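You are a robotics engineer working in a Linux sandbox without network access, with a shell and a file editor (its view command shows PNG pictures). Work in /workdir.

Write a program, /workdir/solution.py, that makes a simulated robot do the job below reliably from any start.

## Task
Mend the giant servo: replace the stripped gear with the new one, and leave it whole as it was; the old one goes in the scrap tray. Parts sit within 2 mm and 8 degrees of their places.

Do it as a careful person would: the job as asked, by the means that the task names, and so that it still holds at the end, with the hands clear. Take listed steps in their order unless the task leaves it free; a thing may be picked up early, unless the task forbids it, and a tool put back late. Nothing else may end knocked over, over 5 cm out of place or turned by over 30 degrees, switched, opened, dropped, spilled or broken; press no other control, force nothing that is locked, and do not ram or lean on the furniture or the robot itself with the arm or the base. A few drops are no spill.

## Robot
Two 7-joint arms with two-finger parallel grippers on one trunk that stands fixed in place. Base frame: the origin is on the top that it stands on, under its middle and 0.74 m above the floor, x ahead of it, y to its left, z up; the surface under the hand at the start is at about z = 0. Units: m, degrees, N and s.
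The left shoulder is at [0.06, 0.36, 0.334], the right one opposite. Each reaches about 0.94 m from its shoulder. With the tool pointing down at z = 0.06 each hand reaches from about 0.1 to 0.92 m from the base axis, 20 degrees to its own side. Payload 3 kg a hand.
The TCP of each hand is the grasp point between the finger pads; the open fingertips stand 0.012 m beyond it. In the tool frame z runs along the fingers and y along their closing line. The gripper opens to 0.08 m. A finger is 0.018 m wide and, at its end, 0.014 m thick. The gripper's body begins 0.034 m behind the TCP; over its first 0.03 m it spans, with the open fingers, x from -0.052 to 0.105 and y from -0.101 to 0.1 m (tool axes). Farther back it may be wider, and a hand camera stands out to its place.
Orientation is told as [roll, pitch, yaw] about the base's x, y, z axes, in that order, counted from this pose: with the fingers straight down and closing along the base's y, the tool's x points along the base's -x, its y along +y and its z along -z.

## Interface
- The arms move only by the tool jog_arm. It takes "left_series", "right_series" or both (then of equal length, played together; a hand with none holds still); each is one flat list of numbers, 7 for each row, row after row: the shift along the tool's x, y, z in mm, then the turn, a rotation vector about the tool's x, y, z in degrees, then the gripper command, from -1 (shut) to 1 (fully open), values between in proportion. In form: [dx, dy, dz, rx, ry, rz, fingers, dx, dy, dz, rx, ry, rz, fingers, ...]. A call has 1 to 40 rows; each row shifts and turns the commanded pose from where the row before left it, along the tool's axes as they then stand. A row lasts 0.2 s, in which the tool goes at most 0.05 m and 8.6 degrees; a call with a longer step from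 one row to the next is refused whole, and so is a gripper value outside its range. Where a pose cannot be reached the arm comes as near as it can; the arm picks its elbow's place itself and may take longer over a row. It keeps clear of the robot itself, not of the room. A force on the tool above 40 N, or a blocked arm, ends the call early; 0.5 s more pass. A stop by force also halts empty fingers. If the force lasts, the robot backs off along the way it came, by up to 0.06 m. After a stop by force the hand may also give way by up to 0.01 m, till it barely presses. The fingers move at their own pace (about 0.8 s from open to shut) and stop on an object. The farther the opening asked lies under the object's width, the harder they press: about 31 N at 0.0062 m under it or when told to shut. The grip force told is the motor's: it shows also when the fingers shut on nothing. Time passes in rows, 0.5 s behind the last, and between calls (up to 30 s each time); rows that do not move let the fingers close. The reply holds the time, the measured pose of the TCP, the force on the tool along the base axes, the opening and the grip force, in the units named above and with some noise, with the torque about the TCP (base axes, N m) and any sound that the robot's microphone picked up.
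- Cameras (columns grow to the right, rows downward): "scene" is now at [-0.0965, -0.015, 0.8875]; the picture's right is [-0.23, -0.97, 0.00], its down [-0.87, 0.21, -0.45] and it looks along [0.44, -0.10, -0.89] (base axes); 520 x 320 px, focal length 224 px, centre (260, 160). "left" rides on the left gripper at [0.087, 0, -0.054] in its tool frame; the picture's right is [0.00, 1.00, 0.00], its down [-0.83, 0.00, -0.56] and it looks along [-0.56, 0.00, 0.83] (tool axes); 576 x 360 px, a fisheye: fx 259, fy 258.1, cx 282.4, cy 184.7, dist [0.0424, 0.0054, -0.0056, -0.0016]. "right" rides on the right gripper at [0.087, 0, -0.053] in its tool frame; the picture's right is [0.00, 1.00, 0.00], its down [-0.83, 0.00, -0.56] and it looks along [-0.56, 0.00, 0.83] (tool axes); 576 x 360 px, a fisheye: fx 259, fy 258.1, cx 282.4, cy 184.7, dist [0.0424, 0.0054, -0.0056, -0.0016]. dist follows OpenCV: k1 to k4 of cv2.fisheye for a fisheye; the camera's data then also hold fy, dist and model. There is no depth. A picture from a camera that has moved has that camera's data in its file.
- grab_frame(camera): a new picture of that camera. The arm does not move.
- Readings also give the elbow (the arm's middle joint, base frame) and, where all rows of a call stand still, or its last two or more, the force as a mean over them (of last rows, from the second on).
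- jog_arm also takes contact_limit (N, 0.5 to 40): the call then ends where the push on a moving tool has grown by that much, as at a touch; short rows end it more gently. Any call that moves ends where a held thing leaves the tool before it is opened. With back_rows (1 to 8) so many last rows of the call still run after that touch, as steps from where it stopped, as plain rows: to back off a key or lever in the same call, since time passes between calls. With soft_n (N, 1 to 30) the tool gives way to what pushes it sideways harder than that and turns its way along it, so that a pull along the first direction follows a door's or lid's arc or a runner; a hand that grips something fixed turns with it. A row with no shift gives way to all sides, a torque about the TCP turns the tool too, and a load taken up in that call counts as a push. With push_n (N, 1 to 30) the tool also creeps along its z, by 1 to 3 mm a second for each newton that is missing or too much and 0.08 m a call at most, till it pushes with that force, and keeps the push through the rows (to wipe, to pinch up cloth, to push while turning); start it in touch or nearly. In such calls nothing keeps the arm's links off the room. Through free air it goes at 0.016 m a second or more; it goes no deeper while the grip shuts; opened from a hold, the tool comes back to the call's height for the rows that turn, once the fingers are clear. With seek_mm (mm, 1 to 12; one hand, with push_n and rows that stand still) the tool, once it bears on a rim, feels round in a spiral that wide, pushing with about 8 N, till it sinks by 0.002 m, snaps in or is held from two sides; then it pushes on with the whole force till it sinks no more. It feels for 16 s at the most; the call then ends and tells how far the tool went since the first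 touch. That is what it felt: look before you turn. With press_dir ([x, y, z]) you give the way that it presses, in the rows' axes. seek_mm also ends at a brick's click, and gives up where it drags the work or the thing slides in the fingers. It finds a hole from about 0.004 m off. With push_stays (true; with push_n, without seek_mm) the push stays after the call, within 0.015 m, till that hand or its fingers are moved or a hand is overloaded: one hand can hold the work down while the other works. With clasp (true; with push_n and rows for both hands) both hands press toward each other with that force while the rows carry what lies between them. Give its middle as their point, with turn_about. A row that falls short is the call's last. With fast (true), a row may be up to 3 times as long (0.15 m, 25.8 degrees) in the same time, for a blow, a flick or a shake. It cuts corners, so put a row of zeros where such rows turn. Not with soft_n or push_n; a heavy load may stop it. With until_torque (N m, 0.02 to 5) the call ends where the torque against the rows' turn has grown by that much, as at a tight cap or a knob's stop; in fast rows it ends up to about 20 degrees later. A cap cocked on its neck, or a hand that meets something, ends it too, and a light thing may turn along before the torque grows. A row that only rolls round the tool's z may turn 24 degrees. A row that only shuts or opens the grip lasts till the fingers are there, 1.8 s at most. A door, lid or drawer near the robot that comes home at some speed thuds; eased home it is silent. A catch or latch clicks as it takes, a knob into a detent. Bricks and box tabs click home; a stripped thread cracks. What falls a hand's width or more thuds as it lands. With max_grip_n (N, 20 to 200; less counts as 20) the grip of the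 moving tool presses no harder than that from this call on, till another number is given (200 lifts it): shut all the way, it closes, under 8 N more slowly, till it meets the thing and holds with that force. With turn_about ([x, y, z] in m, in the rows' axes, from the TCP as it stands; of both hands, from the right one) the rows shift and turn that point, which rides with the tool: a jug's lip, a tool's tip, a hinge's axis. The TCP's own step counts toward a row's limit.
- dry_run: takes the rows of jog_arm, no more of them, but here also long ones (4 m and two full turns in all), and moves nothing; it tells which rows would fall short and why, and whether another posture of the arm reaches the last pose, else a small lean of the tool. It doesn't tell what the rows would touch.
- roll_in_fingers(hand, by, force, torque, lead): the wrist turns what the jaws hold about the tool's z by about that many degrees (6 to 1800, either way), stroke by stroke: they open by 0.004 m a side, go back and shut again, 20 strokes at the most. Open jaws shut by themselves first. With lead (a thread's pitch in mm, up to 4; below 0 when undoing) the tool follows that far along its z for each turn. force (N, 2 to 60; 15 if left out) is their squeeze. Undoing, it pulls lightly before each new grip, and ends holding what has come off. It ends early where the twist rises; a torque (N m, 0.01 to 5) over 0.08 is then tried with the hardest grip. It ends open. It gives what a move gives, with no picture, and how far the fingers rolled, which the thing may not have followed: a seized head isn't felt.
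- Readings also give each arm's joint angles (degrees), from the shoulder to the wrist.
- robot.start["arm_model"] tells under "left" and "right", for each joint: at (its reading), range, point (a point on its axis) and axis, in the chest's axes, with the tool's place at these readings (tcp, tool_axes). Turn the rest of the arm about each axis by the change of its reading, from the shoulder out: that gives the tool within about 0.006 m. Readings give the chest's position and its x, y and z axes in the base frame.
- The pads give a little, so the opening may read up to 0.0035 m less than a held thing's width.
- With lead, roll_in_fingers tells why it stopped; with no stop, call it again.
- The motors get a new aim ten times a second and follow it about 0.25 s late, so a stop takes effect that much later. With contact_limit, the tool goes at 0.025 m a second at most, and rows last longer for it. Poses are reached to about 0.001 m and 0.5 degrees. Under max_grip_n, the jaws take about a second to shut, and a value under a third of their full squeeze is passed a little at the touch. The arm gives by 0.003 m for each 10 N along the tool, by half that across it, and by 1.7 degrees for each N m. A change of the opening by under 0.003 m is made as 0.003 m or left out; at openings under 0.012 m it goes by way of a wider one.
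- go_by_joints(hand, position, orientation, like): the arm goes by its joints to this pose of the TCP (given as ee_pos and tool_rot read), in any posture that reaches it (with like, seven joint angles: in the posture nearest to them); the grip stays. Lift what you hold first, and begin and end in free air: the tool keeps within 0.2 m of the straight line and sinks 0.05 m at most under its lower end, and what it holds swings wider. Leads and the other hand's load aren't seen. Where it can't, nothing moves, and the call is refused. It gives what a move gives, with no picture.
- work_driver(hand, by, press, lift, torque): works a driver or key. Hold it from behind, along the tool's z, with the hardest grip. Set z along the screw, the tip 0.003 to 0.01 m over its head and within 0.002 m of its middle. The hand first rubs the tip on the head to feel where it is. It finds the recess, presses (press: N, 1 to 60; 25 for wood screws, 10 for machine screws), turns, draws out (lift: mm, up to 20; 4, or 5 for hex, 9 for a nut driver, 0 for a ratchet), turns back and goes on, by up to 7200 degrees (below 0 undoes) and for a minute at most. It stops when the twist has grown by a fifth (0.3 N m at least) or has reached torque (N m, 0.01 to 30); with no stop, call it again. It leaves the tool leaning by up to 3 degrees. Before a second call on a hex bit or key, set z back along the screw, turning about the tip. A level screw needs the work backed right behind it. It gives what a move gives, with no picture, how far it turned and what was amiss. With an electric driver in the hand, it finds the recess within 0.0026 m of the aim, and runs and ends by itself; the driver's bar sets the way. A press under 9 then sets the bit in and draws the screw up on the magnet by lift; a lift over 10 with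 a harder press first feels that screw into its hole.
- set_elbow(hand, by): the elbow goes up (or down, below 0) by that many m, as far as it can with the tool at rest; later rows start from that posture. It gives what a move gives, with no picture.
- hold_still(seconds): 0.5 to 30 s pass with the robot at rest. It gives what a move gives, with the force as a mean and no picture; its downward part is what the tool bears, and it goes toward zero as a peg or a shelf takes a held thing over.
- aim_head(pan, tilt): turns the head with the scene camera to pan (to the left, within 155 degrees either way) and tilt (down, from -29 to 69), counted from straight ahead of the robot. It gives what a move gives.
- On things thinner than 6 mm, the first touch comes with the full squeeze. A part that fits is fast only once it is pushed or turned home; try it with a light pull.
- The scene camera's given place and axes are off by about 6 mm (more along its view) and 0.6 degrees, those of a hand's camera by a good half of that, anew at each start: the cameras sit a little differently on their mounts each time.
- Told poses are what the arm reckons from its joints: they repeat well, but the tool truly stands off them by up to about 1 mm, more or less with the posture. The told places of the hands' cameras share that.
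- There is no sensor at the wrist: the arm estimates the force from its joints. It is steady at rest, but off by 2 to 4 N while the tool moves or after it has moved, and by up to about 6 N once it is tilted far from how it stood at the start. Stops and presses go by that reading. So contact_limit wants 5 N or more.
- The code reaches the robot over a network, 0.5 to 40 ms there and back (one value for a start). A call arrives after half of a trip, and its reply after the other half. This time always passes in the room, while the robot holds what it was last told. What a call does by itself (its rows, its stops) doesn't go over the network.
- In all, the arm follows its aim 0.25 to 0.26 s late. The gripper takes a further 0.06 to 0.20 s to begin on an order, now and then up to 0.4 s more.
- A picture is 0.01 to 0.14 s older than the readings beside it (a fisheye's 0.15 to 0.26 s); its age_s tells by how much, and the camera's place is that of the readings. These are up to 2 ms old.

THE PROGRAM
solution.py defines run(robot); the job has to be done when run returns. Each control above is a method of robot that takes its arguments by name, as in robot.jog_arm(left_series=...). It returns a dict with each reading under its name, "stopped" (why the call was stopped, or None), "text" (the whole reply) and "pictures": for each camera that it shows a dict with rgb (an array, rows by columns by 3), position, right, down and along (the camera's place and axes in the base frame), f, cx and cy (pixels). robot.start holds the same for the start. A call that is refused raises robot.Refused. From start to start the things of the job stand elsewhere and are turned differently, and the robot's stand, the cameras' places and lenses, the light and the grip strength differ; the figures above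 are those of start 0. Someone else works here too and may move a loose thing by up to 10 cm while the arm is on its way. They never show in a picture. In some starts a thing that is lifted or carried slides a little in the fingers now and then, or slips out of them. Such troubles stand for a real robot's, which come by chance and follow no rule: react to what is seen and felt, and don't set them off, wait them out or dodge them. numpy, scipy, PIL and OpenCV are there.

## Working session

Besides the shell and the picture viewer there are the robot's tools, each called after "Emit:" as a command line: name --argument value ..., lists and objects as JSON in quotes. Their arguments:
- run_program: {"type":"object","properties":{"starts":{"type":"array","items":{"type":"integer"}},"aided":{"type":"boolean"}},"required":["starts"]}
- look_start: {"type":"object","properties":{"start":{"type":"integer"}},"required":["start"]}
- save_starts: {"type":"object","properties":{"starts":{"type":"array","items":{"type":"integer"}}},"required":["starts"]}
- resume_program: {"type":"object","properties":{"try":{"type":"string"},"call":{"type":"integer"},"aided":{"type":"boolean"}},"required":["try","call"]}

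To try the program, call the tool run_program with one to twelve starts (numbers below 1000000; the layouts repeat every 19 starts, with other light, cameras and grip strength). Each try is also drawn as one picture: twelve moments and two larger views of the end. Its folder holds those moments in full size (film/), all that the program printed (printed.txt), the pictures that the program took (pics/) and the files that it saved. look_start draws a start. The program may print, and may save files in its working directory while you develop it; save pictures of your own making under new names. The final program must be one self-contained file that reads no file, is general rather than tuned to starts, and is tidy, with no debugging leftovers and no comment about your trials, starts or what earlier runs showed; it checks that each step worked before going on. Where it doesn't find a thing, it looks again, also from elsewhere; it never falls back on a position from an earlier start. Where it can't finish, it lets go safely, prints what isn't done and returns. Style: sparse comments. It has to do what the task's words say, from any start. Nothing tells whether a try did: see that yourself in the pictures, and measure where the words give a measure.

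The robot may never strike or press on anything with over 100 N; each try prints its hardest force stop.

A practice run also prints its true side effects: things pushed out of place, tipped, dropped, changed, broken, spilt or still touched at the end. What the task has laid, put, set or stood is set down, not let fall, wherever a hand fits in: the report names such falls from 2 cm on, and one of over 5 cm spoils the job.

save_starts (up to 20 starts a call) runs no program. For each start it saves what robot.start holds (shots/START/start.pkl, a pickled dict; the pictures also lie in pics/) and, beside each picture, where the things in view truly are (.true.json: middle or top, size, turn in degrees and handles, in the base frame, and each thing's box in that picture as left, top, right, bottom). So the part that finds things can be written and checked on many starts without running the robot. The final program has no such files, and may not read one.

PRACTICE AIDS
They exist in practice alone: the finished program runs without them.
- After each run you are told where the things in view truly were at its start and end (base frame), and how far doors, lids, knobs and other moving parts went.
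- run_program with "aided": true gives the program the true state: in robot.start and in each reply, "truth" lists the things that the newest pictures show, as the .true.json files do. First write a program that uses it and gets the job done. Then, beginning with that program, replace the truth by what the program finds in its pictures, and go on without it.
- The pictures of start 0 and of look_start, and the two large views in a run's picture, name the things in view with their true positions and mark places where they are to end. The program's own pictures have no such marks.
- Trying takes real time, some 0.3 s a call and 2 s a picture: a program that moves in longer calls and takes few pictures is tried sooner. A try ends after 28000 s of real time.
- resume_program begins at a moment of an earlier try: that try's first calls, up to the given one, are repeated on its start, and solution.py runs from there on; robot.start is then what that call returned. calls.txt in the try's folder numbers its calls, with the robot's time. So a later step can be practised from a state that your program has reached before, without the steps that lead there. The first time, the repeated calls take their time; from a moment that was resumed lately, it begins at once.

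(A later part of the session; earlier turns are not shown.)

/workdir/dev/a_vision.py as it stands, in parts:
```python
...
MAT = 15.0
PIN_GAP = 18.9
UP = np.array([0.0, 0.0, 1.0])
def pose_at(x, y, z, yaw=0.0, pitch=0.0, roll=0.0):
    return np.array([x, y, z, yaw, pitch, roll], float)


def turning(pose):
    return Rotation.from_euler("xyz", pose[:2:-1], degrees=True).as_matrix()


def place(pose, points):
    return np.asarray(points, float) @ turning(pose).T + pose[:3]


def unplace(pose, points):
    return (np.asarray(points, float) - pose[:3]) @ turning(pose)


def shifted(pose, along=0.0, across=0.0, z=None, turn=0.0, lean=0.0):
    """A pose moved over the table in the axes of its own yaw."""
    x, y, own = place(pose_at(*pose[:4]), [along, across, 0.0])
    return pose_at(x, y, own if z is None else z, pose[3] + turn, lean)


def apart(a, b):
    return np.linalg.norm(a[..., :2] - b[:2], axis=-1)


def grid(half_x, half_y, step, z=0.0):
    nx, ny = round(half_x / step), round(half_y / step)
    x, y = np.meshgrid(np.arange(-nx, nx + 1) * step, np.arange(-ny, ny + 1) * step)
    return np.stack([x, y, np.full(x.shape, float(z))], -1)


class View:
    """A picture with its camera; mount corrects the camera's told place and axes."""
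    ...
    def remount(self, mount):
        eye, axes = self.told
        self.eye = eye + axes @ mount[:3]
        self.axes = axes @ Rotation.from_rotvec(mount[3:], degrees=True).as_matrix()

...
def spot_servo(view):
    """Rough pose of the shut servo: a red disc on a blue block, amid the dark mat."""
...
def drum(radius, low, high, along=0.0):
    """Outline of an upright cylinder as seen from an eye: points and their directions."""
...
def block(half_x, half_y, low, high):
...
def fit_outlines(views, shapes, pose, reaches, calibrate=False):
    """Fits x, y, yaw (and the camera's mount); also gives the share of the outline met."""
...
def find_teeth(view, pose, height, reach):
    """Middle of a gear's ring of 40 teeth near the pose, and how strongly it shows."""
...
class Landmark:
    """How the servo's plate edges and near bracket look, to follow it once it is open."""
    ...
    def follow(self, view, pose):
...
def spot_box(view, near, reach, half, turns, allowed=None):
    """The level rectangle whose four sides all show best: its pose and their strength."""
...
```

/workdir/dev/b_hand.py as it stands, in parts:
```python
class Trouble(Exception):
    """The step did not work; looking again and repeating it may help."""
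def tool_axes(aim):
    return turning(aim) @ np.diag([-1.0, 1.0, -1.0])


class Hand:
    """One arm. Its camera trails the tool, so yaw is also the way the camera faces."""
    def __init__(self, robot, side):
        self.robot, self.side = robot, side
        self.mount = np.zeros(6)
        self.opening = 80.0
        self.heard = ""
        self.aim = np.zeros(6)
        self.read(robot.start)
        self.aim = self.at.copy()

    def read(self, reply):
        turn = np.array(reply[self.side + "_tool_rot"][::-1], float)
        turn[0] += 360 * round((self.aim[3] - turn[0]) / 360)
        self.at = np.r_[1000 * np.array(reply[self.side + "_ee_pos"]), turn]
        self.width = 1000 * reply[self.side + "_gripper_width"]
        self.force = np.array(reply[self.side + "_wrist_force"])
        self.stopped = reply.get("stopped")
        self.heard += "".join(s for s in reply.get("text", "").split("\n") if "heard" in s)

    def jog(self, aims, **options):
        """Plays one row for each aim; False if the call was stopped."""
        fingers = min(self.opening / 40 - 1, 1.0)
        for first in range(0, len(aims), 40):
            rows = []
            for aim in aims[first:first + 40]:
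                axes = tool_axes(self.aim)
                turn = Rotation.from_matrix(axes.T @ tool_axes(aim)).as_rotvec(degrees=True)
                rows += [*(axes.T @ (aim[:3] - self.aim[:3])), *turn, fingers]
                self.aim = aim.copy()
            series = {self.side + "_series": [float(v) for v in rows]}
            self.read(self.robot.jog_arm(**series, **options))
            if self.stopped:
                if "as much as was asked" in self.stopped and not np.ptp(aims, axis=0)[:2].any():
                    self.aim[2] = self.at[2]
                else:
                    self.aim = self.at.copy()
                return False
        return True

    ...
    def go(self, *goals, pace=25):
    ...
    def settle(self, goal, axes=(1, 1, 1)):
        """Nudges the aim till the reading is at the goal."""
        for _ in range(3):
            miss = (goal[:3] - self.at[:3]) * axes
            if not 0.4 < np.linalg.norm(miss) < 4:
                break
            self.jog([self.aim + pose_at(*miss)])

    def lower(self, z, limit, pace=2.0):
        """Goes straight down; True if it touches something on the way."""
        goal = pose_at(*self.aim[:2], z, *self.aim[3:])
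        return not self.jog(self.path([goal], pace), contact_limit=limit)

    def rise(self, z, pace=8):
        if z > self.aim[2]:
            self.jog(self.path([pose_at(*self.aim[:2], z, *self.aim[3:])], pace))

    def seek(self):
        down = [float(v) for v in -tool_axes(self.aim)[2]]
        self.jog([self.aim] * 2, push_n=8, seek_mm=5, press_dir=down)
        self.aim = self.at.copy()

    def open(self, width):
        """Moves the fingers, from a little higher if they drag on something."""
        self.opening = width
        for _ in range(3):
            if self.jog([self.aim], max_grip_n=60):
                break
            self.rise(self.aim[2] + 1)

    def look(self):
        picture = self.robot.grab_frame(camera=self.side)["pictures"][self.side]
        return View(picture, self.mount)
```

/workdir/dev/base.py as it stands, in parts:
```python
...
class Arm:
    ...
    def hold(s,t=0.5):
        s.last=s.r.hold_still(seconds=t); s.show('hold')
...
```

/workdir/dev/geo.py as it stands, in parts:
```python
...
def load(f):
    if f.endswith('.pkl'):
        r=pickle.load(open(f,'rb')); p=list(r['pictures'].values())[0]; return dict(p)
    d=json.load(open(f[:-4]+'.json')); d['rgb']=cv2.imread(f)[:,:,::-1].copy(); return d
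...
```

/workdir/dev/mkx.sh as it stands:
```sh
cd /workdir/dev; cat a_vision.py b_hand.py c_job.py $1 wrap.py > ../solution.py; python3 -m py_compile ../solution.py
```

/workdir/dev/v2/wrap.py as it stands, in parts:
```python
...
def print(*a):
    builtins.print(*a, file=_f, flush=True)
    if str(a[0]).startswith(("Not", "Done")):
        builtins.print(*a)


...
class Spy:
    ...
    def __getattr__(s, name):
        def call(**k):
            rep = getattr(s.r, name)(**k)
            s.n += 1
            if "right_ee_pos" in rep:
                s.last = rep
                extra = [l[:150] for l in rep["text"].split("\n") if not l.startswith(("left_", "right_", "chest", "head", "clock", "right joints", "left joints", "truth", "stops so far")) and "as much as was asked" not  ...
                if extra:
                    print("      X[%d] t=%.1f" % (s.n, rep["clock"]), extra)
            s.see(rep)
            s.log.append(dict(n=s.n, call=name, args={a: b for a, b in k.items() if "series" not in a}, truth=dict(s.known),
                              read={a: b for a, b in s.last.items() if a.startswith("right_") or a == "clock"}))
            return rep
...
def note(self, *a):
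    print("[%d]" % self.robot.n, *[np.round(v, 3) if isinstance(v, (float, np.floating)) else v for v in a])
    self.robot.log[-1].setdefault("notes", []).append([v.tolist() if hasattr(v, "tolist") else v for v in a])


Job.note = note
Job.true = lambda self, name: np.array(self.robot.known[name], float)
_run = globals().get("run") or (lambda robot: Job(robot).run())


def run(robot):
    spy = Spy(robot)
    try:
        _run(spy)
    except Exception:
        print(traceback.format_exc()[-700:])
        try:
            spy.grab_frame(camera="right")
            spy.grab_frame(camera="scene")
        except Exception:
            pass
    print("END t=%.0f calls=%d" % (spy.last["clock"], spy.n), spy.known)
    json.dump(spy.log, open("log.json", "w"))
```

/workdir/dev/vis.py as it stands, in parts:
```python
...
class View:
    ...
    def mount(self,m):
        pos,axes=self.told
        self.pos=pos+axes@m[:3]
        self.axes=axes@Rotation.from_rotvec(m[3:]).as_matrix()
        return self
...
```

```bash
cd /workdir; python3 - <<'E'
s=open('dev/b_hand.py').read()
s=s.replace(' and not np.ptp(aims, axis=0)[:2].any()','')
s=s.replace('''        self.mount = np.zeros(6)
''','''        self.shoulder = np.array([60.0, 360.0 if side == "left" else -360.0])
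        self.mount = np.zeros(6)
        self.load = np.zeros((0, 3))
''')
s=s.replace('''    def read(self, reply):''','''    def hull(self):
        """Points on the underside of the fingers, their load, the body and the wrist."""
        gap = min(self.opening or self.width, 80) / 2
        slabs = [grid(9, gap + 14, 4.5, -12), grid(9, gap + 26, 9, 10), grid(24, 102, 8, 34),
                 grid(80, 32, 8, 40) - [28, 0, 0], grid(60, 60, 20, 130), grid(60, 60, 20, 250)]
        return np.vstack([slab.reshape(-1, 3) for slab in slabs] + [self.load])

    def cramp(self, aim):
        """How much too near its shoulder the wrist would be."""
        return max(312 - apart(place(aim, 210 * UP), self.shoulder), 0)

    def read(self, reply):''')
open('dev/b_hand.py','w').write(s)
E
cat > dev/c_job.py <<'E'


class Part:
    """A part of the servo. Its pose is that of the middle of its underside; None if lost."""

    def __init__(self, name, seat, solids, colour, width, grip, teeth=None, outline=None):
        self.name, self.seat, self.solids, self.colour = name, seat, solids, colour
        self.width, self.grip, self.teeth, self.outline = width, grip, teeth, outline
        self.points = np.vstack(solids)
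        self.height = self.points[:, 2].max()
        self.round = width < 33
        self.seated = self.snapped = True
        self.pose = self.last_seen = self.hold = None


def gear(name, seat, colour, disc=5.0, hub=5.8, height=10.0):
    solids = [cylinder(14.4, 0, disc), cylinder(hub, disc, height)]
    return Part(name, seat, solids, colour, 26.4, 13.2, teeth=disc)


SHUT = [(drum(15.85, 107.2, 113.0, -PIN_GAP), red), (block(36.6, 17.15, 69.4, 97.0), blue)]
PLATE, TRAY, BOARD = (65, 40), (34, 44), (120, 330)
LEANS = (0, 10, -10, 20, -20, 30)


def heading(yaw):
    return (yaw + 110) % 360 - 110


def tilt(pose):
    return np.degrees(np.arccos(np.clip(turning(pose)[2, 2], -1, 1)))


class Job:
    def __init__(self, robot):
        self.robot = robot
        self.hand, self.helper = Hand(robot, "right"), Hand(robot, "left")
        self.wheel = Part("wheel", (-PIN_GAP, 101), [cylinder(8, 0, 6.2), cylinder(15.85, 6.2, 13)],
                          red, 30.8, 14, outline=drum(15.85, 6.2, 12.0))
        self.cover = Part("cover", (0, 69), [cuboid(36.6, 17.15, 28)],
                          blue, 34.6, 18, outline=block(36.6, 17.15, 0.4, 28.0))
        self.output = gear("output gear", (-PIN_GAP, 85), steel, 6, 4.5, 22)
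        self.brass = gear("brass gear", (0, 79), yellow)
        self.old = gear("stripped gear", (PIN_GAP, 74), brown)
        self.new = gear("new gear", (PIN_GAP, 74), white)
        self.new.seated = False
        self.parts = [self.wheel, self.cover, self.output, self.brass, self.old, self.new]
        self.board = self.servo = self.tray = self.peg = self.landmark = None

    def seat(self, part):
        return shifted(self.servo, part.seat[0], z=part.seat[1])

    def ground(self, points, margin, skip=None):
        """Height of what stands at these points, with a slope for all beyond the board."""
        x, y, _ = unplace(self.board, points).T
        height = np.clip(3 * np.maximum(x - BOARD[0] - 10, np.abs(y) - BOARD[1] - 30), 0, 280)
        top = max([91] + [part.seat[1] + part.height for part in self.parts if part.seated])
        blocks = [(self.servo, PLATE, 27), (self.servo, (49, 16), 58), (self.servo, (37, 18), top),
                  (self.tray, TRAY, 38), (self.peg, (6, 6), 40),
                  (pose_at(*self.helper.shoulder, 0), (95, 95), 250)]
        for pose, half, top in blocks:
            if pose is not None:
                inside = (np.abs(unplace(pose, points)[:, :2]) < np.add(half, margin)).all(1)
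                height = np.maximum(height, top * inside)
        for part in self.parts:
            if part.pose is not None and part is not skip and not part.seated:
                own = place(part.pose, part.points)
                inside = apart(points, own.mean(0)) < (16 if part.round else 40) + margin
                height = np.maximum(height, own[:, 2].max() * inside)
        return height

    def awkward(self, hand, aim, margin=4, skip=None):
        """Zero where the hand is within reach and clear of everything."""
        points = place(aim, hand.hull())
        return 20 * hand.cramp(aim) + np.clip(self.ground(points, margin, skip) - points[:, 2], 0, 30).sum()

    def travel(self, hand, goal, pace=25):
        """Goes to the goal, or as near above it as is safe, no higher than it has to."""
        hull = hand.hull()
        room = 22 if len(hand.load) and np.ptp(hand.load, axis=0).max() > 50 else 12

        def floor(aim):
            points = place(aim, hull)
            return aim[2] + room + np.max(np.maximum(self.ground(points, 5), MAT) - points[:, 2])

        start, goal = hand.aim.copy(), goal.copy()
        goal[2] = max(goal[2], floor(goal))
        count = int(np.abs(goal - start).max() / 7) + 2
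        cruise = max(floor(aim) for aim in np.linspace(start, goal, count))
        corners = [pose_at(*aim[:2], max(aim[2], cruise), *aim[3:]) for aim in (start, goal)]
        hand.go(*corners, goal, pace=pace)

    def look_from(self, aim):
        """A picture from the aim, or from as near to it as the arm gets."""
        aim, hand = aim.copy(), self.hand
        while hand.cramp(aim):
            aim[:2] += 5 * (aim[:2] - hand.shoulder) / apart(aim, hand.shoulder)
        self.travel(hand, aim, 40)
        return hand.look()

    def survey(self, ahead=0, aside=0):
        return self.look_from(shifted(self.board, ahead - 10, aside, z=320))

    def find_servo(self):
        hand = self.hand
        guess = spot_servo(View(self.robot.start["pictures"]["scene"]))
        for x, y in (330, 0), (330, 200), (380, -200), (450, 0), (330, 100):
            aim = pose_at(x, y, 330) if guess is None else pose_at(guess[0] + 30, guess[1], 330)
            hand.go(pose_at(*hand.aim[:2], max(hand.aim[2], 330), *hand.aim[3:]), aim, pace=45)
            view = hand.look()
            guess = spot_servo(view)
            if guess is None:
                continue
            self.servo, strength = spot_box(view, shifted(guess, z=27), 24, PLATE, range(-36, 37, 3))
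            self.servo[2:4] = 0, heading(self.servo[3])
            self.board, _ = spot_box(view, pose_at(*guess[:2], MAT), 150, BOARD, range(-20, 21, 2))
            self.note("rough", guess, self.servo, strength, self.board, _)
            if strength < 0.5:
                guess = None
                continue
            stations = (-90, 25, 145), (0, -20, 145), (90, 25, 145), (0, 0, 200), (0, 30, 145)
            views = [self.look_from(shifted(shifted(self.servo, turn=turn), ahead, z=z))
                     for turn, ahead, z in stations]
            self.servo, met, mount = fit_outlines(views, SHUT, self.servo, (20, 14, 8, 4, 2.5, 2), True)
            self.note("servo", self.servo, met, mount)
            if met > 0.5:
                hand.mount, self.landmark = mount, Landmark(views[-1], self.servo)
                view.remount(mount)
                return view
        raise Trouble("the servo is not to be found")

    def check_servo(self):
        for _ in range(3):
            view = self.look_from(shifted(self.servo, 30, z=145))
            pose, match = self.landmark.follow(view, self.servo)
            self.note("servo", pose, match)
            if match > 0.55:
                self.servo = pose
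                return view
            plate = shifted(self.servo, z=27)
            self.servo = shifted(spot_box(self.survey(), plate, 120, PLATE, range(-60, 61, 3))[0], z=0)
        raise Trouble("the servo is not to be found")

    def spot_tray(self, view):
        def allowed(points):
            on_board = (np.abs(unplace(self.board, points)[..., :2]) < BOARD).all(-1)
            return on_board & (apart(points, self.servo) > 75)

        self.tray, _ = spot_box(view, shifted(self.board, z=37), 320, TRAY, range(-90, 90, 10), allowed)

    def check_tray(self):
        for aside in (0, -150, 150):
            view = self.look_from(pose_at(self.tray[0] + 50, self.tray[1], 150))
            self.tray, strength = spot_box(view, self.tray, 24, TRAY, range(-9, 10, 3))
            self.note("tray", self.tray, strength)
            if strength > 0.5:
                return view
            self.spot_tray(self.survey(0, aside))
        raise Trouble("the scrap tray is not to be found")

    def grip(self, part, aim, width=None):
        hand, width = self.hand, width or part.width
        hand.opening = width + 15
        self.travel(hand, aim)
        hand.settle(aim, (1, 1, 0))
        hand.lower(aim[2], 10, 3)
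        if hand.at[2] > aim[2] + 2.5:
            raise Trouble("something is in the way of the fingers")
        hand.settle(aim)
        hand.heard = ""
        hand.open(0)
        part.hold = unplace(hand.at, part.pose[:3]) * [1, 0, 1]
        hand.load = unplace(hand.at, place(part.pose, part.points))
        part.last_seen, part.pose = part.pose, None
        self.note("gripped", hand.at, part.hold, hand.width, hand.force)
        self.check_hold(part, width)

    def check_hold(self, part, width=None):
        if abs(self.hand.width - (width or part.width)) > 2.5:
            raise Trouble("the " + part.name + " is not in the fingers")

    def best_grip(self, part, point, yaws, cost=lambda aim: 0):
        """The aim that puts the pads at the point, with the most room and the least lean."""
        self.hand.opening = part.width + 15
        aims = [shifted(pose_at(*point, heading(yaw)), 9 * np.sin(np.radians(lean)), lean=lean)
                + pose_at(0, 0, abs(lean) / 10) for yaw in yaws for lean in LEANS]
        return min(aims, key=lambda aim: self.awkward(self.hand, aim, skip=part) + cost(aim)
                   + abs(aim[4]) + abs(aim[3] - self.servo[3]) / 20)

    def take_off(self, part):
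        hand = self.hand
        self.check_servo()
        part.pose = self.seat(part)
        self.grip(part, shifted(part.pose, z=part.pose[2] + part.grip))
        part.twist = 0
        if part is self.cover:
            self.unsnap()
        part.seated = False
        hand.rise(hand.aim[2] + 16, 3)
        self.check_hold(part)

    def unsnap(self):
        """Rocks the cover under a pull too light to lift the servo."""
        hand = self.hand
        base = pose_at(*hand.aim[:2], hand.at[2], *hand.aim[3:])
        for k in range(12):
            pull = 2.5 + 0.15 * k
            hand.jog([base + pose_at(0, 0, pull, roll=(0, 2.5, -2.5)[k % 3])])
            self.note("rock", k, hand.at - base, hand.force, hand.heard)
            if "pop" in hand.heard or k % 3 == 0 and hand.at[2] - base[2] > 0.8 * pull:
                return hand.go(base + pose_at(0, 0, pull))
        hand.go(base)
        hand.open(50)
        raise Trouble("the cover does not come off")

    def fetch(self, part, fresh):
        """Takes a part that lies the right way up, after a close look at it."""
        turns = range(0, 360, 15) if part.round else (0, 180)
        yaws = np.add(turns, self.servo[3] if part.round else part.pose[3])
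        aim = self.best_grip(part, place(part.pose, part.grip * UP), yaws)
        view = self.look_from(shifted(aim, 62, z=part.pose[2] + 50))
        if part.outline:
            pose, met, _ = fit_outlines([view], [(part.outline, part.colour)], part.pose, (12, 6, 3, 2))
            seen = met > 0.4
        else:
            pose, met = find_teeth(view, part.pose, part.teeth, 8)
            seen = met > 9.5
        self.note("measured " + part.name, pose, met)
        if seen:
            change = pose - part.pose
            change[3] *= not part.round
            aim, part.pose = aim + change, part.pose + change
        elif not fresh:
            raise Trouble("the " + part.name + " is not where it was")
        part.twist = 0 if part.round else aim[3] - part.pose[3]
        self.grip(part, aim)
        self.hand.rise(aim[2] + 14, 3)
        self.check_hold(part)

    def set_down(self, hand, part, aim):
        self.travel(hand, aim)
        holding = hand.width
        touched = hand.lower(aim[2] - 4, 7)
        self.note("down", touched, hand.at - aim, hand.width)
        if not touched or min(holding, hand.width) < 3:
            raise Trouble("the " + part.name + " did not come to rest")
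        hand.load = hand.load[:0]
        hand.open(hand.width + 10)
        resting = hand.at.copy()
        hand.rise(hand.aim[2] + 25)
        return resting

    def resting_aim(self, hand, spot, yaw, lean):
        aim = pose_at(*spot[:2], 0, yaw, lean)
        aim[2] = spot[2] - place(aim, hand.hull())[:, 2].min()
        return aim

    def lay_aside(self, hand, part, lean):
        """Sets what the hand holds on the nearest free spot of the board."""
        aims = [self.resting_aim(hand, shifted(self.board, ahead, aside), heading(self.servo[3] + turn), lean)
                for ahead in (32, -10) for aside in range(-245, 246, 10) for turn in (0, 180)]
        aim = min(aims, key=lambda aim: 10 * self.awkward(hand, aim, 14) + apart(aim, hand.aim)
                  + abs(aim[3] - hand.aim[3]) - 2 * aim[0])
        return self.set_down(hand, part, aim)

    def park(self, part):
        at = self.lay_aside(self.hand, part, self.hand.aim[4])
        part.pose = pose_at(*place(at, part.hold)[:2], MAT, at[3] - part.twist)

    def scrap(self, part):
        hand = self.hand
        aims = [self.resting_aim(hand, shifted(self.tray, z=19), heading(self.tray[3] + turn), lean)
                for turn in (0, 180) for lean in LEANS]
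        aim = min(aims, key=lambda aim: 20 * hand.cramp(aim) + abs(aim[4] - hand.aim[4]) + abs(aim[3]) / 5)
        self.set_down(hand, part, aim)
        part.last_seen = pose_at(*aim[:2], 19)
        view = self.check_tray()
        pose, strength = find_teeth(view, part.last_seen, part.teeth, 12)
        self.note("scrapped", pose, strength)

    def fit(self, part):
        hand = self.hand
        seat = self.seat(part)
        aim = pose_at(*seat[:3], heading(seat[3] + part.twist), hand.aim[4])
        aim[:3] -= turning(aim) @ part.hold
        self.travel(hand, aim)
        hand.settle(aim, (1, 1, 0))
        self.check_hold(part)
        hand.heard = ""
        hand.lower(aim[2] - 3, 8, 2.5)
        for _ in range(3):
            self.note("insert", 0, hand.at - aim, hand.force)
            self.check_hold(part)
            stalled = hand.at[2]
            if stalled < aim[2] + 2.5:
                break
            hand.seek()
            if hand.at[2] > stalled - 1.5:
                break
        if part.outline:
            hand.lower(hand.at[2] - 14, 27, 1)
            self.note("press", hand.at - aim, hand.force, hand.heard)
        self.check_hold(part)
        if not ("snap" in hand.heard if part.outline else hand.at[2] < aim[2] + 4):
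            raise Trouble("the " + part.name + " does not go on")
        hand.load = hand.load[:0]
        part.seated, part.last_seen = True, seat
        hand.open(part.width + 12)
        hand.rise(hand.aim[2] + 20)
        view = self.check_servo()
        part.pose = self.seat(part)
        if part.teeth:
            off = apart(find_teeth(view, part.pose, part.teeth, 8)[0], part.pose)
            self.note("seated", off)
            if off > 1.5:
                raise Trouble("the " + part.name + " is not on its seat")

    def hand_over(self, part):
        """Turns a part over by passing it to the other hand, which takes it by its top."""
        hand, helper = self.hand, self.helper
        depth = min(12, part.height - 1.5)
        yaws = np.add(range(0, 360, 15) if part.round else (0, 180), part.pose[3])
        aim = self.best_grip(part, place(part.pose, (depth - 12) * UP), yaws, lambda aim: 1e4 * abs(aim[4]))
        self.grip(part, aim)
        hand.rise(aim[2] + 14, 3)
        skew = 45 * part.round
        self.travel(hand, pose_at(380, -60, 380))
        hand.go(pose_at(400, 0, 400, 0, -skew, 90))
        self.check_hold(part)
        gap = (11.5 if part.round else 28) + 12 - depth
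        meeting = pose_at(*hand.at[:3], 0, skew, -90) + pose_at(0, gap, 0)
        helper.opening = part.width + 16
        helper.go(pose_at(400, 250, 400), meeting + pose_at(0, 50, 0), pace=40)
        helper.settle(meeting, (1, 0, 1))
        helper.go(meeting, pace=6)
        helper.settle(meeting)
        self.note("meet", hand.at, helper.at, hand.force, helper.force)
        helper.open(0)
        self.note("both", hand.at, helper.at, hand.force, helper.force, hand.width, helper.width)
        if abs(helper.width - part.width) < 2.5:
            hand.load = hand.load[:0]
            helper.load = part.points - (11.5 if part.round else 28) * UP
            hand.open(part.width + 16)
        else:
            helper.open(80)
        helper.go(meeting + pose_at(0, 50, 0), pace=10)
        helper.go(pose_at(400, 250, 400))
        hand.go(pose_at(400, -60, 400, 0, -skew, 90), pose_at(420, -330, 400), pace=40)
        if len(helper.load):
            helper.go(pose_at(*self.board[:2], 300))
            part.last_seen = self.lay_aside(helper, part, 0)
        self.withdraw(helper)

    def withdraw(self, hand):
        aside = np.sign(hand.shoulder[1]) * 480
        hand.go(pose_at(*hand.aim[:2], max(hand.aim[2], 400), *hand.aim[3:]), pose_at(450, aside, 400), pace=45)

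    def tip_up(self, part):
        """Takes a part that lies aslant and lets it down as level as the hand can lean."""
        axes = turning(part.pose)
        if part.round:
            side, width, middle = np.cross(UP, axes[:, 2]), part.width, part.solids[part is self.wheel].mean(0)
        else:
            upright = abs(axes[2, 1]) < 0.7
            side, width, middle = axes[:, int(upright)], part.width if upright else 73, 14 * UP
        heights = place(part.pose, part.points)[:, 2]
        point = place(part.pose, middle)
        point[2] = max(heights.min() + 13.5, heights.max() - 20, point[2] + 5 * part.round)
        up = axes[:, 2] * (1 if tilt(part.pose) < 140 else -1)

        def level_lean(aim):
            ahead, _, high = up @ turning(pose_at(*aim[:4]))
            return aim[4] + np.degrees(np.arctan2(-ahead, high))

        yaw = np.degrees(np.arctan2(side[1], side[0]))
        aim = self.best_grip(part, point, (yaw - 90, yaw + 90),
                             lambda aim: 3 * max(level_lean(aim) - 75, -45 - level_lean(aim), 0))
        self.note("tip", aim, level_lean(aim))
        self.grip(part, aim, width)
        self.hand.rise(aim[2] + 14, 3)
        part.last_seen = self.lay_aside(self.hand, part, np.clip(level_lean(aim), -20, 50))

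    def let_go(self, part):
        """Frees the fingers, setting down what they still hold."""
        hand = self.hand
        if len(hand.load):
            part.last_seen = hand.at.copy()
            if hand.width > 3 and not part.seated:
                hand.rise(hand.aim[2] + 16, 3)
                try:
                    part.last_seen = self.lay_aside(hand, part, hand.aim[4])
                except Trouble:
                    part.last_seen = hand.at.copy()
        elif part.pose is not None:
            part.last_seen = part.pose
        hand.load = hand.load[:0]
        hand.open(max(hand.width + 10, 45))
        hand.rise(max(hand.aim[2] + 30, 130))
        part.pose, part.seated = None, False

    def bring(self, part, deliver):
        """Picks a part up and delivers it, looking for it anew after each mishap."""
        for _ in range(9):
            try:
                fresh = part.pose is None and not part.seated
                if fresh:
                    self.search(part)
                if part.seated:
                    self.take_off(part)
                elif tilt(part.pose) < 7:
                    self.fetch(part, fresh)
                else:
                    (self.hand_over if tilt(part.pose) > 170 else self.tip_up)(part)
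                    continue
                return deliver(part)
            except Trouble as trouble:
                self.note("SLIP", part.name, str(trouble), self.hand.at)
                self.let_go(part)
        raise Trouble("the " + part.name + " could not be brought to its place")

    def mend(self):
        self.withdraw(self.helper)
        view = self.find_servo()
        self.spot_tray(view)
        self.search(self.new)
        self.peg = self.new.pose.copy()
        for part in self.wheel, self.cover, self.output, self.brass:
            self.bring(part, self.park)
        self.check_tray()
        self.bring(self.old, self.scrap)
        for part in self.new, self.brass, self.output, self.cover, self.wheel:
            self.bring(part, self.fit)
E
cat >> dev/a_vision.py <<'E'


def cylinder(radius, low, high):
    a = np.linspace(0, 2 * np.pi, 20, endpoint=False)
    return np.array([[radius * np.cos(b), radius * np.sin(b), z] for z in (low, high) for b in a])


def cuboid(half_x, half_y, high):
    return np.array([[x, y, z] for x in np.linspace(-half_x, half_x, 7)
                     for y in (-half_y, half_y) for z in (0, high)])


steel = yellow = brown = white = None
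E
python3 - <<'E'
s=open('/workdir/dev/wrap.py').read()
s=s.replace('Job(robot).run()','Job(robot).mend()')
s=s.replace('''Job.note = note
''','''Job.note = note
LONG = {"wheel": "servo wheel", "cover": "gear cover"}


def fake_search(self, part):
    self.survey()
    t = self.true(LONG.get(part.name, part.name))
    self.note("LIES", t)
    part.pose = pose_at(*t[:2], t[2] - part.height / 2, t[3] + 180)
    if t[4] > 170:
        part.pose = pose_at(*t[:2], t[2] + part.height / 2, t[3] + 180, 0, 180)
    elif t[4] > 7:
        raise RuntimeError("tilted")
    part.seated = np.linalg.norm(part.pose[:3] - self.seat(part)[:3]) < 4 and t[4] < 7 and part is not self.new


if not hasattr(Job, "search"):
    Job.search = fake_search
''')
open('/workdir/dev/wrap.py','w').write(s)
E
sh dev/mk.sh
```

```text
925 ../solution.py
```

Emit:
run_program --starts '[1,3]' --aided true

```text
start 1: the program ran to its end; ended at 290 s after 189 calls; force stops 0; side effects: none; picture: runs/020_start1/film.png
truly, at the start (base frame, m): new gear middle [0.255, -0.04, 0.03], turned -90.0 degrees; gear cover middle [0.275, 0.11, 0.083], turned -90.0 degrees; servo wheel middle [0.275, 0.091, 0.107], turned -90.0 degrees; scrap tray top [0.355, -0.14, 0.019], turned -90.0 degrees; giant servo leaflet middle [0.56, 0.11, 0.133], turned -90.0 degrees; scrap tray middle [0.355, -0.14, 0.026], turned -90.0 degrees; giant servo middle [0.275, 0.11, 0.054], turned -90.0 degrees; servo board middle [0.315, 0.11, 0.015], turned -90.0 degrees; club t-shirt middle [0.444, -0.365, 0.035], its own corners (two of the hem, then the upper outer ends) [[0.363, -0.36, 0.002], [0.439, -0.342, 0.001], [0.46, -0.463, 0.001], [0.383, -0.292, 0.003]], the middle of its top edge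 [0.536, -0.418, 0.002], 17% lying open
truly, at the end (base frame, m): new gear middle [0.274, 0.129, 0.079], turned -135.0 degrees; gear cover middle [0.274, 0.109, 0.083], turned -90.0 degrees; servo wheel middle [0.274, 0.09, 0.107], turned -90.0 degrees; stripped gear middle [0.356, -0.142, 0.024], turned 180.0 degrees; scrap tray top [0.355, -0.14, 0.019], turned -90.0 degrees; giant servo middle [0.274, 0.109, 0.054], turned -90.0 degrees; servo board middle [0.315, 0.11, 0.015], turned -90.0 degrees; giant servo leaflet middle [0.56, 0.11, 0.133], turned -90.0 degrees; scrap tray middle [0.355, -0.14, 0.026], turned -90.0 degrees

start 3: the program ran to its end; ended at 151 s after 94 calls; force stops 0; side effects: none; picture: runs/020_start3/film.png
truly, at the start (base frame, m): new gear middle [0.205, -0.09, 0.03], turned -90.0 degrees; gear cover middle [0.225, 0.06, 0.083], turned -90.0 degrees; servo wheel middle [0.225, 0.041, 0.107], turned -90.0 degrees; scrap tray top [0.305, -0.19, 0.019], turned -90.0 degrees; giant servo leaflet middle [0.54, 0.023, 0.133], turned -87.0 degrees; spares box leaflet middle [0.864, 0.62, 0.273], turned -90.0 degrees; scrap tray middle [0.305, -0.19, 0.026], turned -90.0 degrees; club t-shirt middle [0.394, -0.415, 0.035], its own corners (two of the hem, then the upper outer ends) [[0.313, -0.41, 0.002], [0.389, -0.392, 0.001], [0.41, -0.513, 0.001], [0.333, -0.342, 0.003]], the middle of its top edge [0.486, -0.468, 0.002], 17% lying open
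truly, at the end (base frame, m): new gear middle [0.205, -0.09, 0.03], turned -90.0 degrees; brass gear middle [0.294, 0.25, 0.02], turned -90.0 degrees; output gear middle [0.293, -0.079, 0.026], turned -90.0 degrees; gear cover middle [0.294, 0.181, 0.029], turned -90.0 degrees; servo wheel middle [0.293, -0.029, 0.022], turned -90.0 degrees; stripped gear middle [0.293, 0.276, 0.023], turned 95.0 degrees; scrap tray top [0.305, -0.19, 0.019], turned -90.0 degrees; giant servo middle [0.225, 0.06, 0.054], turned -90.0 degrees; servo board middle [0.265, 0.06, 0.015], turned -90.0 degrees; giant servo leaflet middle [0.54, 0.023, 0.133], turned -87.0 degrees; scrap tray middle [0.305, -0.19, 0.026], turned -90.0 degrees
```

```bash
cd /workdir; grep -v "T\[" runs/020_start1/dev.txt | cut -c1-130 | grep -v "servo\|gripped" | head -60; echo; tail -28 runs/020_start3/dev.txt | cut -c1-220
```

```text
[3] rough [267.42 110.52   0.    94.62   0.     0.  ] [270.42 110.6    0.    91.62   0.     0.  ] 0.6 [307.92 113.52  15.     0.  
[15] LIES [255. -40.  30. -90.   0.]
      X[24] t=35.9 ['heard: pop']
[26] down True [ 0.08 -0.02  0.67 -0.05  0.1   0.1 ] 30.7
[36] rock 0 [ 0.47 -0.4   0.2  -0.28  0.1  -0.1 ] [ 4.5  1.3 -5.3] 
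      X[37] t=56.1 ['heard: pop']
[37] rock 1 [ 0.67 -0.4   3.2  -0.28 -0.2   2.4 ] [ 1.9 -4.6 -1.3] heard: pop
[41] down True [-0.82 -0.22  0.14  0.12  0.1   0.  ] 34.6
[55] down True [-1.12 -0.12  0.07  0.15  0.2   0.  ] 26.2
[71] down True [-0.22 -0.72  0.68  0.09  0.    0.  ] 25.9
[75] tray [ 354.42 -141.48   37.      0.      0.      0.  ] 0.789
[89] down True [ 0.88 -0.32 -0.32  0.3   0.   -0.1 ] 26.2
[93] tray [ 352.92 -141.48   37.      0.      0.      0.  ] 0.778
[93] scrapped [ 354.42 -142.48   19.      0.      0.      0.  ] 10.477
[95] measured new gear [254.  -40.2  25.   90.    0.    0. ] 15.451
[109] insert 0 [-0.12 -0.03 13.09  0.26  0.    0.1 ] [3.3 1.1 1.6]
      X[110] t=175.8 ['the right tool went since the first touch: [0.0003, 0.0008, -0.0002]', 'stopped in row 2 (right hand): it s
[110] insert 0 [ 1.08  1.17 -0.51  0.36  0.6   0.3 ] [ 2.6 -1.1  2.9]
[114] seated 0.447
[116] measured brass gear [338.8  298.61  15.    90.1    0.     0.  ] 11.541
[128] insert 0 [ 0.56  0.93 -0.8   0.15  0.   -0.1 ] [ 1.5 -0.8  1.3]
[132] seated 0.6
[134] measured output gear [338.   -31.49  15.    90.2    0.     0.  ] 13.295
[147] insert 0 [ 0.72  0.21 -0.7   0.05  0.   -0.1 ] [ 1.  -1.6  1.4]
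[151] seated 0.283
[153] measured cover [338.34 228.69  15.    90.67   0.     0.  ] 0.634
[164] insert 0 [ 0.89  0.06  1.4   0.03 -0.1  -0.3 ] [-0.1 -0.2  2.8]
      X[165] t=258.4 ['heard: snap']
[165] press [ 1.39  0.46 -0.   -0.07 -0.2  -0.3 ] [ 1.4 -0.1  3.4] heard: snap
[171] measured wheel [339.04  18.49  15.    90.13   0.     0.  ] 1.0
[184] insert 0 [ 0.66 -0.44  0.4  -0.09 -0.2  -0.4 ] [ 1.5 -0.9  0.4]
      X[185] t=285.9 ['heard: snap']
[185] press [ 1.66  0.56 -1.2  -0.09 -0.6  -0.6 ] [ 0.6 -0.4  0.7] heard: snap

[84] down False [ 0.52  0.24 -2.45  0.   -0.1   0.  ] 26.1
[84] SLIP stripped gear the stripped gear did not come to rest [ 301.9 -190.5   32.4    0.     9.9    0. ]
      T[85] stripped gear [299, -190, 39, 179.0, 3] rel [-2.8  0.5 -8.3]
      X[86] t=144.2 ["right hand out of reach, approached as far as the arm can: row 22 (row 22: the arm would meet the robot's body; short by 0.006 m and 1.0 degrees)"]
      T[86] stripped gear [293, 275, 66, 95.0, 3] rel [-0.8  3.4 -7.9]
      X[87] t=144.9 ["right hand out of reach, approached as far as the arm can: row 1 (row 1: the arm would meet the robot's body; short by 0.022 m and 3.0 degrees)"]
      T[87] stripped gear [294, 275, 66, 95.0, 3] rel [-0.1  3.5 -7.8]
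      T[88] stripped gear [293, 276, 23, 95.0, 10] 
      X[89] t=146.5 ['right hand out of reach, approached as far as the arm can: row 1 (row 1: the arm would meet the other arm; short by 0.003 m and 0.0 degrees)']
[92] LIES [293. 276.  23.  95.  10.]
Traceback (most recent call last):
  File "solution.py", line 916, in run
    _run(spy)
    ~~~~^^^^^
  File "solution.py", line 910, in <lambda>
    _run = globals().get("run") or (lambda robot: Job(robot).mend())
                                                  ~~~~~~~~~~~~~~~^^
  File "solution.py", line 835, in mend
    self.bring(self.old, self.scrap)
    ~~~~~~~~~~^^^^^^^^^^^^^^^^^^^^^^
  File "solution.py", line 812, in bring
    self.search(part)
    ~~~~~~~~~~~^^^^^^
  File "solution.py", line 903, in fake_search
    raise RuntimeError("tilted")
RuntimeError: tilted

END t=151 calls=94 {'new gear': [205, -90, 30, -90.0, 0], 'gear cover': [294, 181, 29, -90.0, 0], 'servo wheel': [293, -29, 22, -90.0, 0], 'giant servo leaflet': [540, 23, 133, -87.0, 0], 'scrap tray': [305, -190, 26, -9
```

```bash
cd /workdir; python3 - <<'E'
s=open('dev/c_job.py').read()
s=s.replace('''        touched = hand.lower(aim[2] - 4, 7)
        self.note("down", touched, hand.at - aim, hand.width)
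        if not touched or min(holding, hand.width) < 3:
            raise Trouble("the " + part.name + " did not come to rest")''','''        touched = hand.lower(aim[2] - 6, 7)
        self.note("down", touched, hand.at - aim, hand.width)
        if min(holding, hand.width) < 3:
            raise Trouble("the " + part.name + " is not in the fingers")''')
open('dev/c_job.py','w').write(s)
s=open('dev/wrap.py').read()
s=s.replace('''if not hasattr(Job, "search"):''','''def restore(robot, mount):
    job = Job(robot)
    h = job.hand
    h.mount = np.array(mount, float)
    h.opening = h.width
    h.go(pose_at(*h.aim[:2], 200, h.aim[3]), pose_at(340, 60, 320), pace=45)
    h.look()
    s = job.true("giant servo")
    job.servo, job.board = pose_at(s[0], s[1], 0, s[3] + 180), pose_at(s[0] + 40, s[1], MAT)
    job.tray = pose_at(*job.true("scrap tray")[:2], 37)
    job.peg = pose_at(s[0] - 20, s[1] - 150, 25)
    for part in job.parts:
        if LONG.get(part.name, part.name) in robot.known:
            t = job.true(LONG.get(part.name, part.name))
            part.pose = pose_at(*t[:2], t[2] - part.height / 2, t[3] + 180)
            part.seated = t[2] > 60
    job.note("servo", job.servo, 0, h.mount)
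    return job


if not hasattr(Job, "search"):''')
s=s.replace('''            if "right_ee_pos" in rep:''','''            if name == "dry_run":
                return rep
            if "right_ee_pos" in rep:''')
open('dev/wrap.py','w').write(s)
E
grep "servo \[" runs/020_start1/dev.txt | head -1
cat > dev/x2.py <<'E'


def views(job, name):
    t = job.true(name)
    for yaw in (-90, 0, 90, 180):
        job.look_from(pose_at(min(t[0], job.servo[0] + 100), t[1], 125, yaw))
        job.note("view", name, job.true(name))


def run(robot):
    job = restore(robot, MOUNT)
    h = job.hand
    for goal in [(293, 275, 30, 90), (293, 255, 30, 90), (293, 275, 30, 0), (293, 275, 30, -90), (293, 340, 30, 90), (320, 340, 30, 90), (230, 200, 30, 90), (200, -200, 30, 90), (340, 340, 30, 180), (340, 420, 30, 0)]:
        aim = pose_at(*goal)
        axes = tool_axes(h.aim)
        rows = [*(axes.T @ (aim[:3] - h.aim[:3])), *Rotation.from_matrix(axes.T @ tool_axes(aim)).as_rotvec(degrees=True), 1]
        r = robot.dry_run(right_series=[float(v) for v in rows])
        print(goal, {k: v for k, v in r.items() if k in ("text", "stopped")}, list(r))
    for part in (job.brass, job.wheel, job.cover):
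        name = LONG.get(part.name, part.name)
        part.pose = pose_at(*part.pose[:2], part.pose[2] + part.height, part.pose[3], 0, 180)
        job.hand_over(part)
        job.survey()
        t = job.true(name)
        part.pose = pose_at(*t[:2], t[2] + part.height / 2, t[3] + 180, 0, 180)
        job.note("after", name, t, robot.last["right_joint angles"], robot.last["left_joint angles"])
        views(job, name)
E
M=$(grep "servo \[" runs/020_start1/dev.txt | head -1 | sed 's/.*\[\([^]]*\)\]$/\1/' | xargs | tr ' ' ','); echo "MOUNT = [$M]" >> dev/x2.py; tail -1 dev/x2.py; sh dev/mkx.sh x2.py
```

```text
      T[0] giant servo [275, 110, 54, -90.0, 0] 
MOUNT = [T[0],giant,servo,[275,,110,,54,,-90.0,,0]]  File "../solution.py", line 865
    MOUNT = [T[0],giant,servo,[275,,110,,54,,-90.0,,0]]
                                   ^
SyntaxError: invalid syntax
```

Emit:
resume_program --try "020_start1" --call 93 --aided true

```text
start 1: the program crashed; ended at 146 s after 0 calls; force stops 0; side effects: none; picture: runs/021_start1/film.png
truly, at the start (base frame, m): new gear middle [0.255, -0.04, 0.03], turned -90.0 degrees; gear cover middle [0.275, 0.11, 0.083], turned -90.0 degrees; servo wheel middle [0.275, 0.091, 0.107], turned -90.0 degrees; scrap tray top [0.355, -0.14, 0.019], turned -90.0 degrees; giant servo leaflet middle [0.56, 0.11, 0.133], turned -90.0 degrees; scrap tray middle [0.355, -0.14, 0.026], turned -90.0 degrees; giant servo middle [0.275, 0.11, 0.054], turned -90.0 degrees; servo board middle [0.315, 0.11, 0.015], turned -90.0 degrees; club t-shirt middle [0.444, -0.365, 0.035], its own corners (two of the hem, then the upper outer ends) [[0.363, -0.36, 0.002], [0.439, -0.342, 0.001], [0.46, -0.463, 0.001], [0.383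, -0.292, 0.003]], the middle of its top edge [0.536, -0.418, 0.002], 17% lying open
truly, at the end (base frame, m): new gear middle [0.255, -0.04, 0.03], turned -90.0 degrees; brass gear middle [0.34, 0.298, 0.02], turned -93.0 degrees; output gear middle [0.339, -0.032, 0.026], turned -90.0 degrees; gear cover middle [0.339, 0.229, 0.029], turned -90.0 degrees; servo wheel middle [0.34, 0.018, 0.022], turned -90.0 degrees; stripped gear middle [0.356, -0.142, 0.024], turned 180.0 degrees; scrap tray top [0.355, -0.14, 0.019], turned -90.0 degrees; scrap tray middle [0.355, -0.14, 0.026], turned -90.0 degrees; club t-shirt middle [0.444, -0.365, 0.035], its own corners (two of the hem, then the upper outer ends) [[0.363, -0.36, 0.002], [0.439, -0.342, 0.001], [0.46, -0.463, 0.001], [0.383, -0.292, 0.003]], the middle of its top edge [0.536, -0.418, 0.002], 17% lying open; giant servo leaflet middle [0.56, 0.11, 0.133], turned -90.0 degrees; servo board middle [0.315, 0.11, 0.015], turned -90.0 degrees; giant servo middle [0.274, 0.109, 0.054], turned -90.0 degrees
Traceback (most recent call last):
  File "solution.py", line 865
    MOUNT = [T[0],giant,servo,[275,,110,,54,,-90.0,,0]]
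                                   ^
SyntaxError: invalid syntax
```

```bash
cd /workdir; grep -v "T\[" runs/021_start1/dev.txt | cut -c1-330 | head -60
```

```text
grep: runs/021_start1/dev.txt: No such file or directory
```

```bash
cd /workdir; sed -i '$d' dev/x2.py; cat > dev/mkx.sh <<'E'
cd /workdir/dev
python3 - "$2" > /tmp/mount.py <<'P'
import sys,json
m=[0]*6
if sys.argv[1]:
    for e in json.load(open('../runs/%s/log.json'%sys.argv[1])):
        for n in e.get('notes',[]):
            if n[0]=='servo' and len(n)>3: m=n[3]
print('\nMOUNT =',m)
P
cat a_vision.py b_hand.py c_job.py $1 /tmp/mount.py wrap.py > ../solution.py; python3 -m py_compile ../solution.py
E
sh dev/mkx.sh x2.py 020_start1; grep "^MOUNT" solution.py
```

```text
MOUNT = [-1.367918774343961, 1.6081349636135038, 9.65701089963879, -0.07309744878666535, -0.027544624728192066, -0.3220437624333056]
```

Emit:
resume_program --try "020_start1" --call 93 --aided true

```text
start 1: the program ran to its end; ended at 190 s after 31 calls; force stops 0; side effects: giant second is still touched; picture: runs/022_start1/film.png
truly, at the start (base frame, m): new gear middle [0.255, -0.04, 0.03], turned -90.0 degrees; gear cover middle [0.275, 0.11, 0.083], turned -90.0 degrees; servo wheel middle [0.275, 0.091, 0.107], turned -90.0 degrees; scrap tray top [0.355, -0.14, 0.019], turned -90.0 degrees; giant servo leaflet middle [0.56, 0.11, 0.133], turned -90.0 degrees; scrap tray middle [0.355, -0.14, 0.026], turned -90.0 degrees; giant servo middle [0.275, 0.11, 0.054], turned -90.0 degrees; servo board middle [0.315, 0.11, 0.015], turned -90.0 degrees; club t-shirt middle [0.444, -0.365, 0.035], its own corners (two of the hem, then the upper outer ends) [[0.363, -0.36, 0.002], [0.439,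 -0.342, 0.001], [0.46, -0.463, 0.001], [0.383, -0.292, 0.003]], the middle of its top edge [0.536, -0.418, 0.002], 17% lying open
truly, at the end (base frame, m): new gear middle [0.255, -0.04, 0.03], turned -90.0 degrees; brass gear middle [0.4, 0.249, 0.393], turned 90.0 degrees; output gear middle [0.339, -0.032, 0.026], turned -90.0 degrees; gear cover middle [0.339, 0.229, 0.029], turned -90.0 degrees; servo wheel middle [0.34, 0.018, 0.022], turned -90.0 degrees; stripped gear middle [0.356, -0.142, 0.024], turned 180.0 degrees; scrap tray top [0.355, -0.14, 0.019], turned -90.0 degrees; giant servo leaflet middle [0.56, 0.11, 0.133], turned -90.0 degrees; scrap tray middle [0.355, -0.14, 0.026], turned -90.0 degrees; giant servo middle [0.274, 0.109, 0.054], turned -90.0 degrees; servo board middle [0.315, 0.11, 0.015], turned -90.0 degrees
```

```bash
cd /workdir; grep -v "T\[" runs/022_start1/dev.txt | cut -c1-330 | head -60
```

```text
[2] servo [274. 109.   0.  90.   0.   0.] 0 [-1.37  1.61  9.66 -0.07 -0.03 -0.32]
(293, 275, 30, 90) {'stopped': None, 'text': 'every row is in reach'} ['stopped', 'text', 'every row is in reach', 'truth', 'pictures']
(293, 255, 30, 90) {'stopped': None, 'text': 'every row is in reach'} ['stopped', 'text', 'every row is in reach', 'truth', 'pictures']
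(293, 275, 30, 0) {'stopped': None, 'text': 'every row is in reach'} ['stopped', 'text', 'every row is in reach', 'truth', 'pictures']
(293, 275, 30, -90) {'stopped': None, 'text': "right hand would fall short: row 1 (row 1: the arm would meet the robot's body; short by 0.046 m and 11.0 degrees; another posture of the arm reaches the last pose)"} ['stopped', 'text', 'right hand would fall short', 'truth', 'pictures']
(293, 340, 30, 90) {'stopped': None, 'text': 'every row is in reach'} ['stopped', 'text', 'every row is in reach', 'truth', 'pictures']
(320, 340, 30, 90) {'stopped': None, 'text': 'every row is in reach'} ['stopped', 'text', 'every row is in reach', 'truth', 'pictures']
(230, 200, 30, 90) {'stopped': None, 'text': 'every row is in reach'} ['stopped', 'text', 'every row is in reach', 'truth', 'pictures']
(200, -200, 30, 90) {'stopped': None, 'text': 'every row is in reach'} ['stopped', 'text', 'every row is in reach', 'truth', 'pictures']
(340, 340, 30, 180) {'stopped': None, 'text': 'every row is in reach'} ['stopped', 'text', 'every row is in reach', 'truth', 'pictures']
(340, 420, 30, 0) {'stopped': None, 'text': 'right hand would fall short: row 1 (row 1: the arm is stretched; short by 0.035 m and 0.0 degrees; no clear posture reaches the last pose from here)'} ['stopped', 'text', 'right hand would fall short', 'truth', 'pictures']
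[16] gripped [340.1 298.2  28.7  86.9  -0.2  -0.1] [-0.22  0.   -3.7 ] 26.2 [ 1.4 -1.2  0.8]
[24] meet [400.3  -0.5 400.5  -0.3 -44.9  90. ] [400.8  15.6 401.1   0.1  45.  -89.8] [ 0.7 -1.2  0.2] [ 0.7 -3.9 -4. ]
[25] both [400.3  -0.5 400.5  -0.3 -44.9  90. ] [400.4  14.9 400.6   0.1  45.  -89.8] [ 0.7 -1.2  0.2] [-0.8 -5.8 -4. ] 26.2 26.2
      X[29] t=190.4 ['the right forearm leant on something, up to 33 N', 'stopped in row 7 (right hand): the arm was blocked; the commanded pose is now the measured one']
Traceback (most recent call last):
  File "solution.py", line 967, in run
    _run(spy)
    ~~~~^^^^^
  File "solution.py", line 859, in run
    job.hand_over(part)
    ~~~~~~~~~~~~~^^^^^^
  File "solution.py", line 753, in hand_over
    hand.go(pose_at(400, -60, 400, 0, -skew, 90), pose_at(420, -330, 400), pace=40)
    ~~~~~~~^^^^^^^^^^^^^^^^^^^^^^^^^^^^^^^^^^^^^^^^^^^^^^^^^^^^^^^^^^^^^^^^^^^^^^^^
  File "solution.py", line 367, in go
    raise Trouble(self.stopped)
<run_path>.Trouble: stopped in row 7 (right hand): the arm was blocked; the commanded pose is now the measured one

END t=190 calls=31 {'new gear': [255, -40, 30, -90.0, 0], 'brass gear': [400, 249, 393, 90.0, 179], 'output gear': [339, -32, 26, -90.0, 0], 'gear cover': [339, 229, 29, -90.0, 0], 'servo wheel': [340, 18, 22, -90.0, 0], 'stripped gear': [356, -142, 24, 180.0, 0], 'scrap tray': [355, -140, 26, -90.0, 0], 'giant servo leaflet': [
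```

```bash
cd /workdir; python3 - <<'E'
import json,numpy as np
for e in json.load(open('runs/022_start1/log.json')):
    r=e['read']
    if e['call']=='jog_arm' and e['n']>14: print(e['n'],np.round(np.array(r['right_ee_pos'])*1000),r['right_tool_rot'],np.round(r['right_joint angles']),r['right_elbow'])
E
ls runs/022_start1/film | tail -3
```

```text
15 [340. 298.  29.] [-0.1, -0.2, 86.9] [ 45.  58.  28.  82. -32.  48.  -3.] [0.2487, -0.1151, 0.4401]
16 [340. 298.  29.] [-0.1, -0.2, 86.9] [ 45.  58.  28.  82. -32.  48.  -3.] [0.2487, -0.1151, 0.4401]
17 [340. 298.  43.] [-0.1, -0.2, 86.9] [ 45.  56.  28.  83. -32.  49.  -4.] [0.2481, -0.118, 0.449]
18 [380. -60. 380.] [0.2, 0.1, 0.0] [ 16. -23.  24. 133.  10.  68.  35.] [-0.002, -0.343, 0.6541]
19 [400.  -0. 400.] [90.0, -44.9, -0.3] [ 58. -21. -28. 150. 107.  60. -94.] [0.0691, -0.4181, 0.655]
20 [400.  -0. 400.] [89.9, -44.9, -0.2] [ 58. -21. -27. 150. 107.  60. -94.] [0.0691, -0.4181, 0.655]
21 [400.  -0. 400.] [89.9, -44.9, -0.2] [ 58. -21. -27. 150. 107.  60. -94.] [0.0691, -0.4181, 0.655]
22 [400.  -0. 400.] [89.9, -44.9, -0.2] [ 58. -21. -27. 150. 107.  60. -94.] [0.0691, -0.4181, 0.655]
23 [400.  -0. 400.] [89.9, -44.9, -0.2] [ 58. -21. -27. 150. 107.  60. -94.] [0.0691, -0.4181, 0.655]
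24 [400.  -0. 400.] [89.9, -44.9, -0.2] [ 58. -21. -27. 150. 107.  60. -94.] [0.0691, -0.4181, 0.655]
25 [401.  -0. 401.] [90.0, -44.9, -0.3] [ 58. -21. -27. 150. 107.  60. -94.] [0.0691, -0.4181, 0.655]
26 [400.  -0. 400.] [90.0, -44.9, -0.3] [ 58. -21. -28. 150. 107.  60. -94.] [0.0688, -0.4169, 0.6551]
27 [400.  -0. 400.] [90.0, -44.9, -0.3] [ 58. -21. -27. 150. 107.  60. -94.] [0.0688, -0.4169, 0.6551]
28 [400.  -0. 400.] [90.0, -44.9, -0.3] [ 58. -21. -27. 150. 107.  60. -94.] [0.0688, -0.4169, 0.6551]
29 [402. -90. 399.] [80.6, -40.2, -0.4] [ 48. -35. -26. 158.  94.  51. -80.] [0.0069, -0.4718, 0.636]
09_190s.png
10_190s.png
11_190s.png
```

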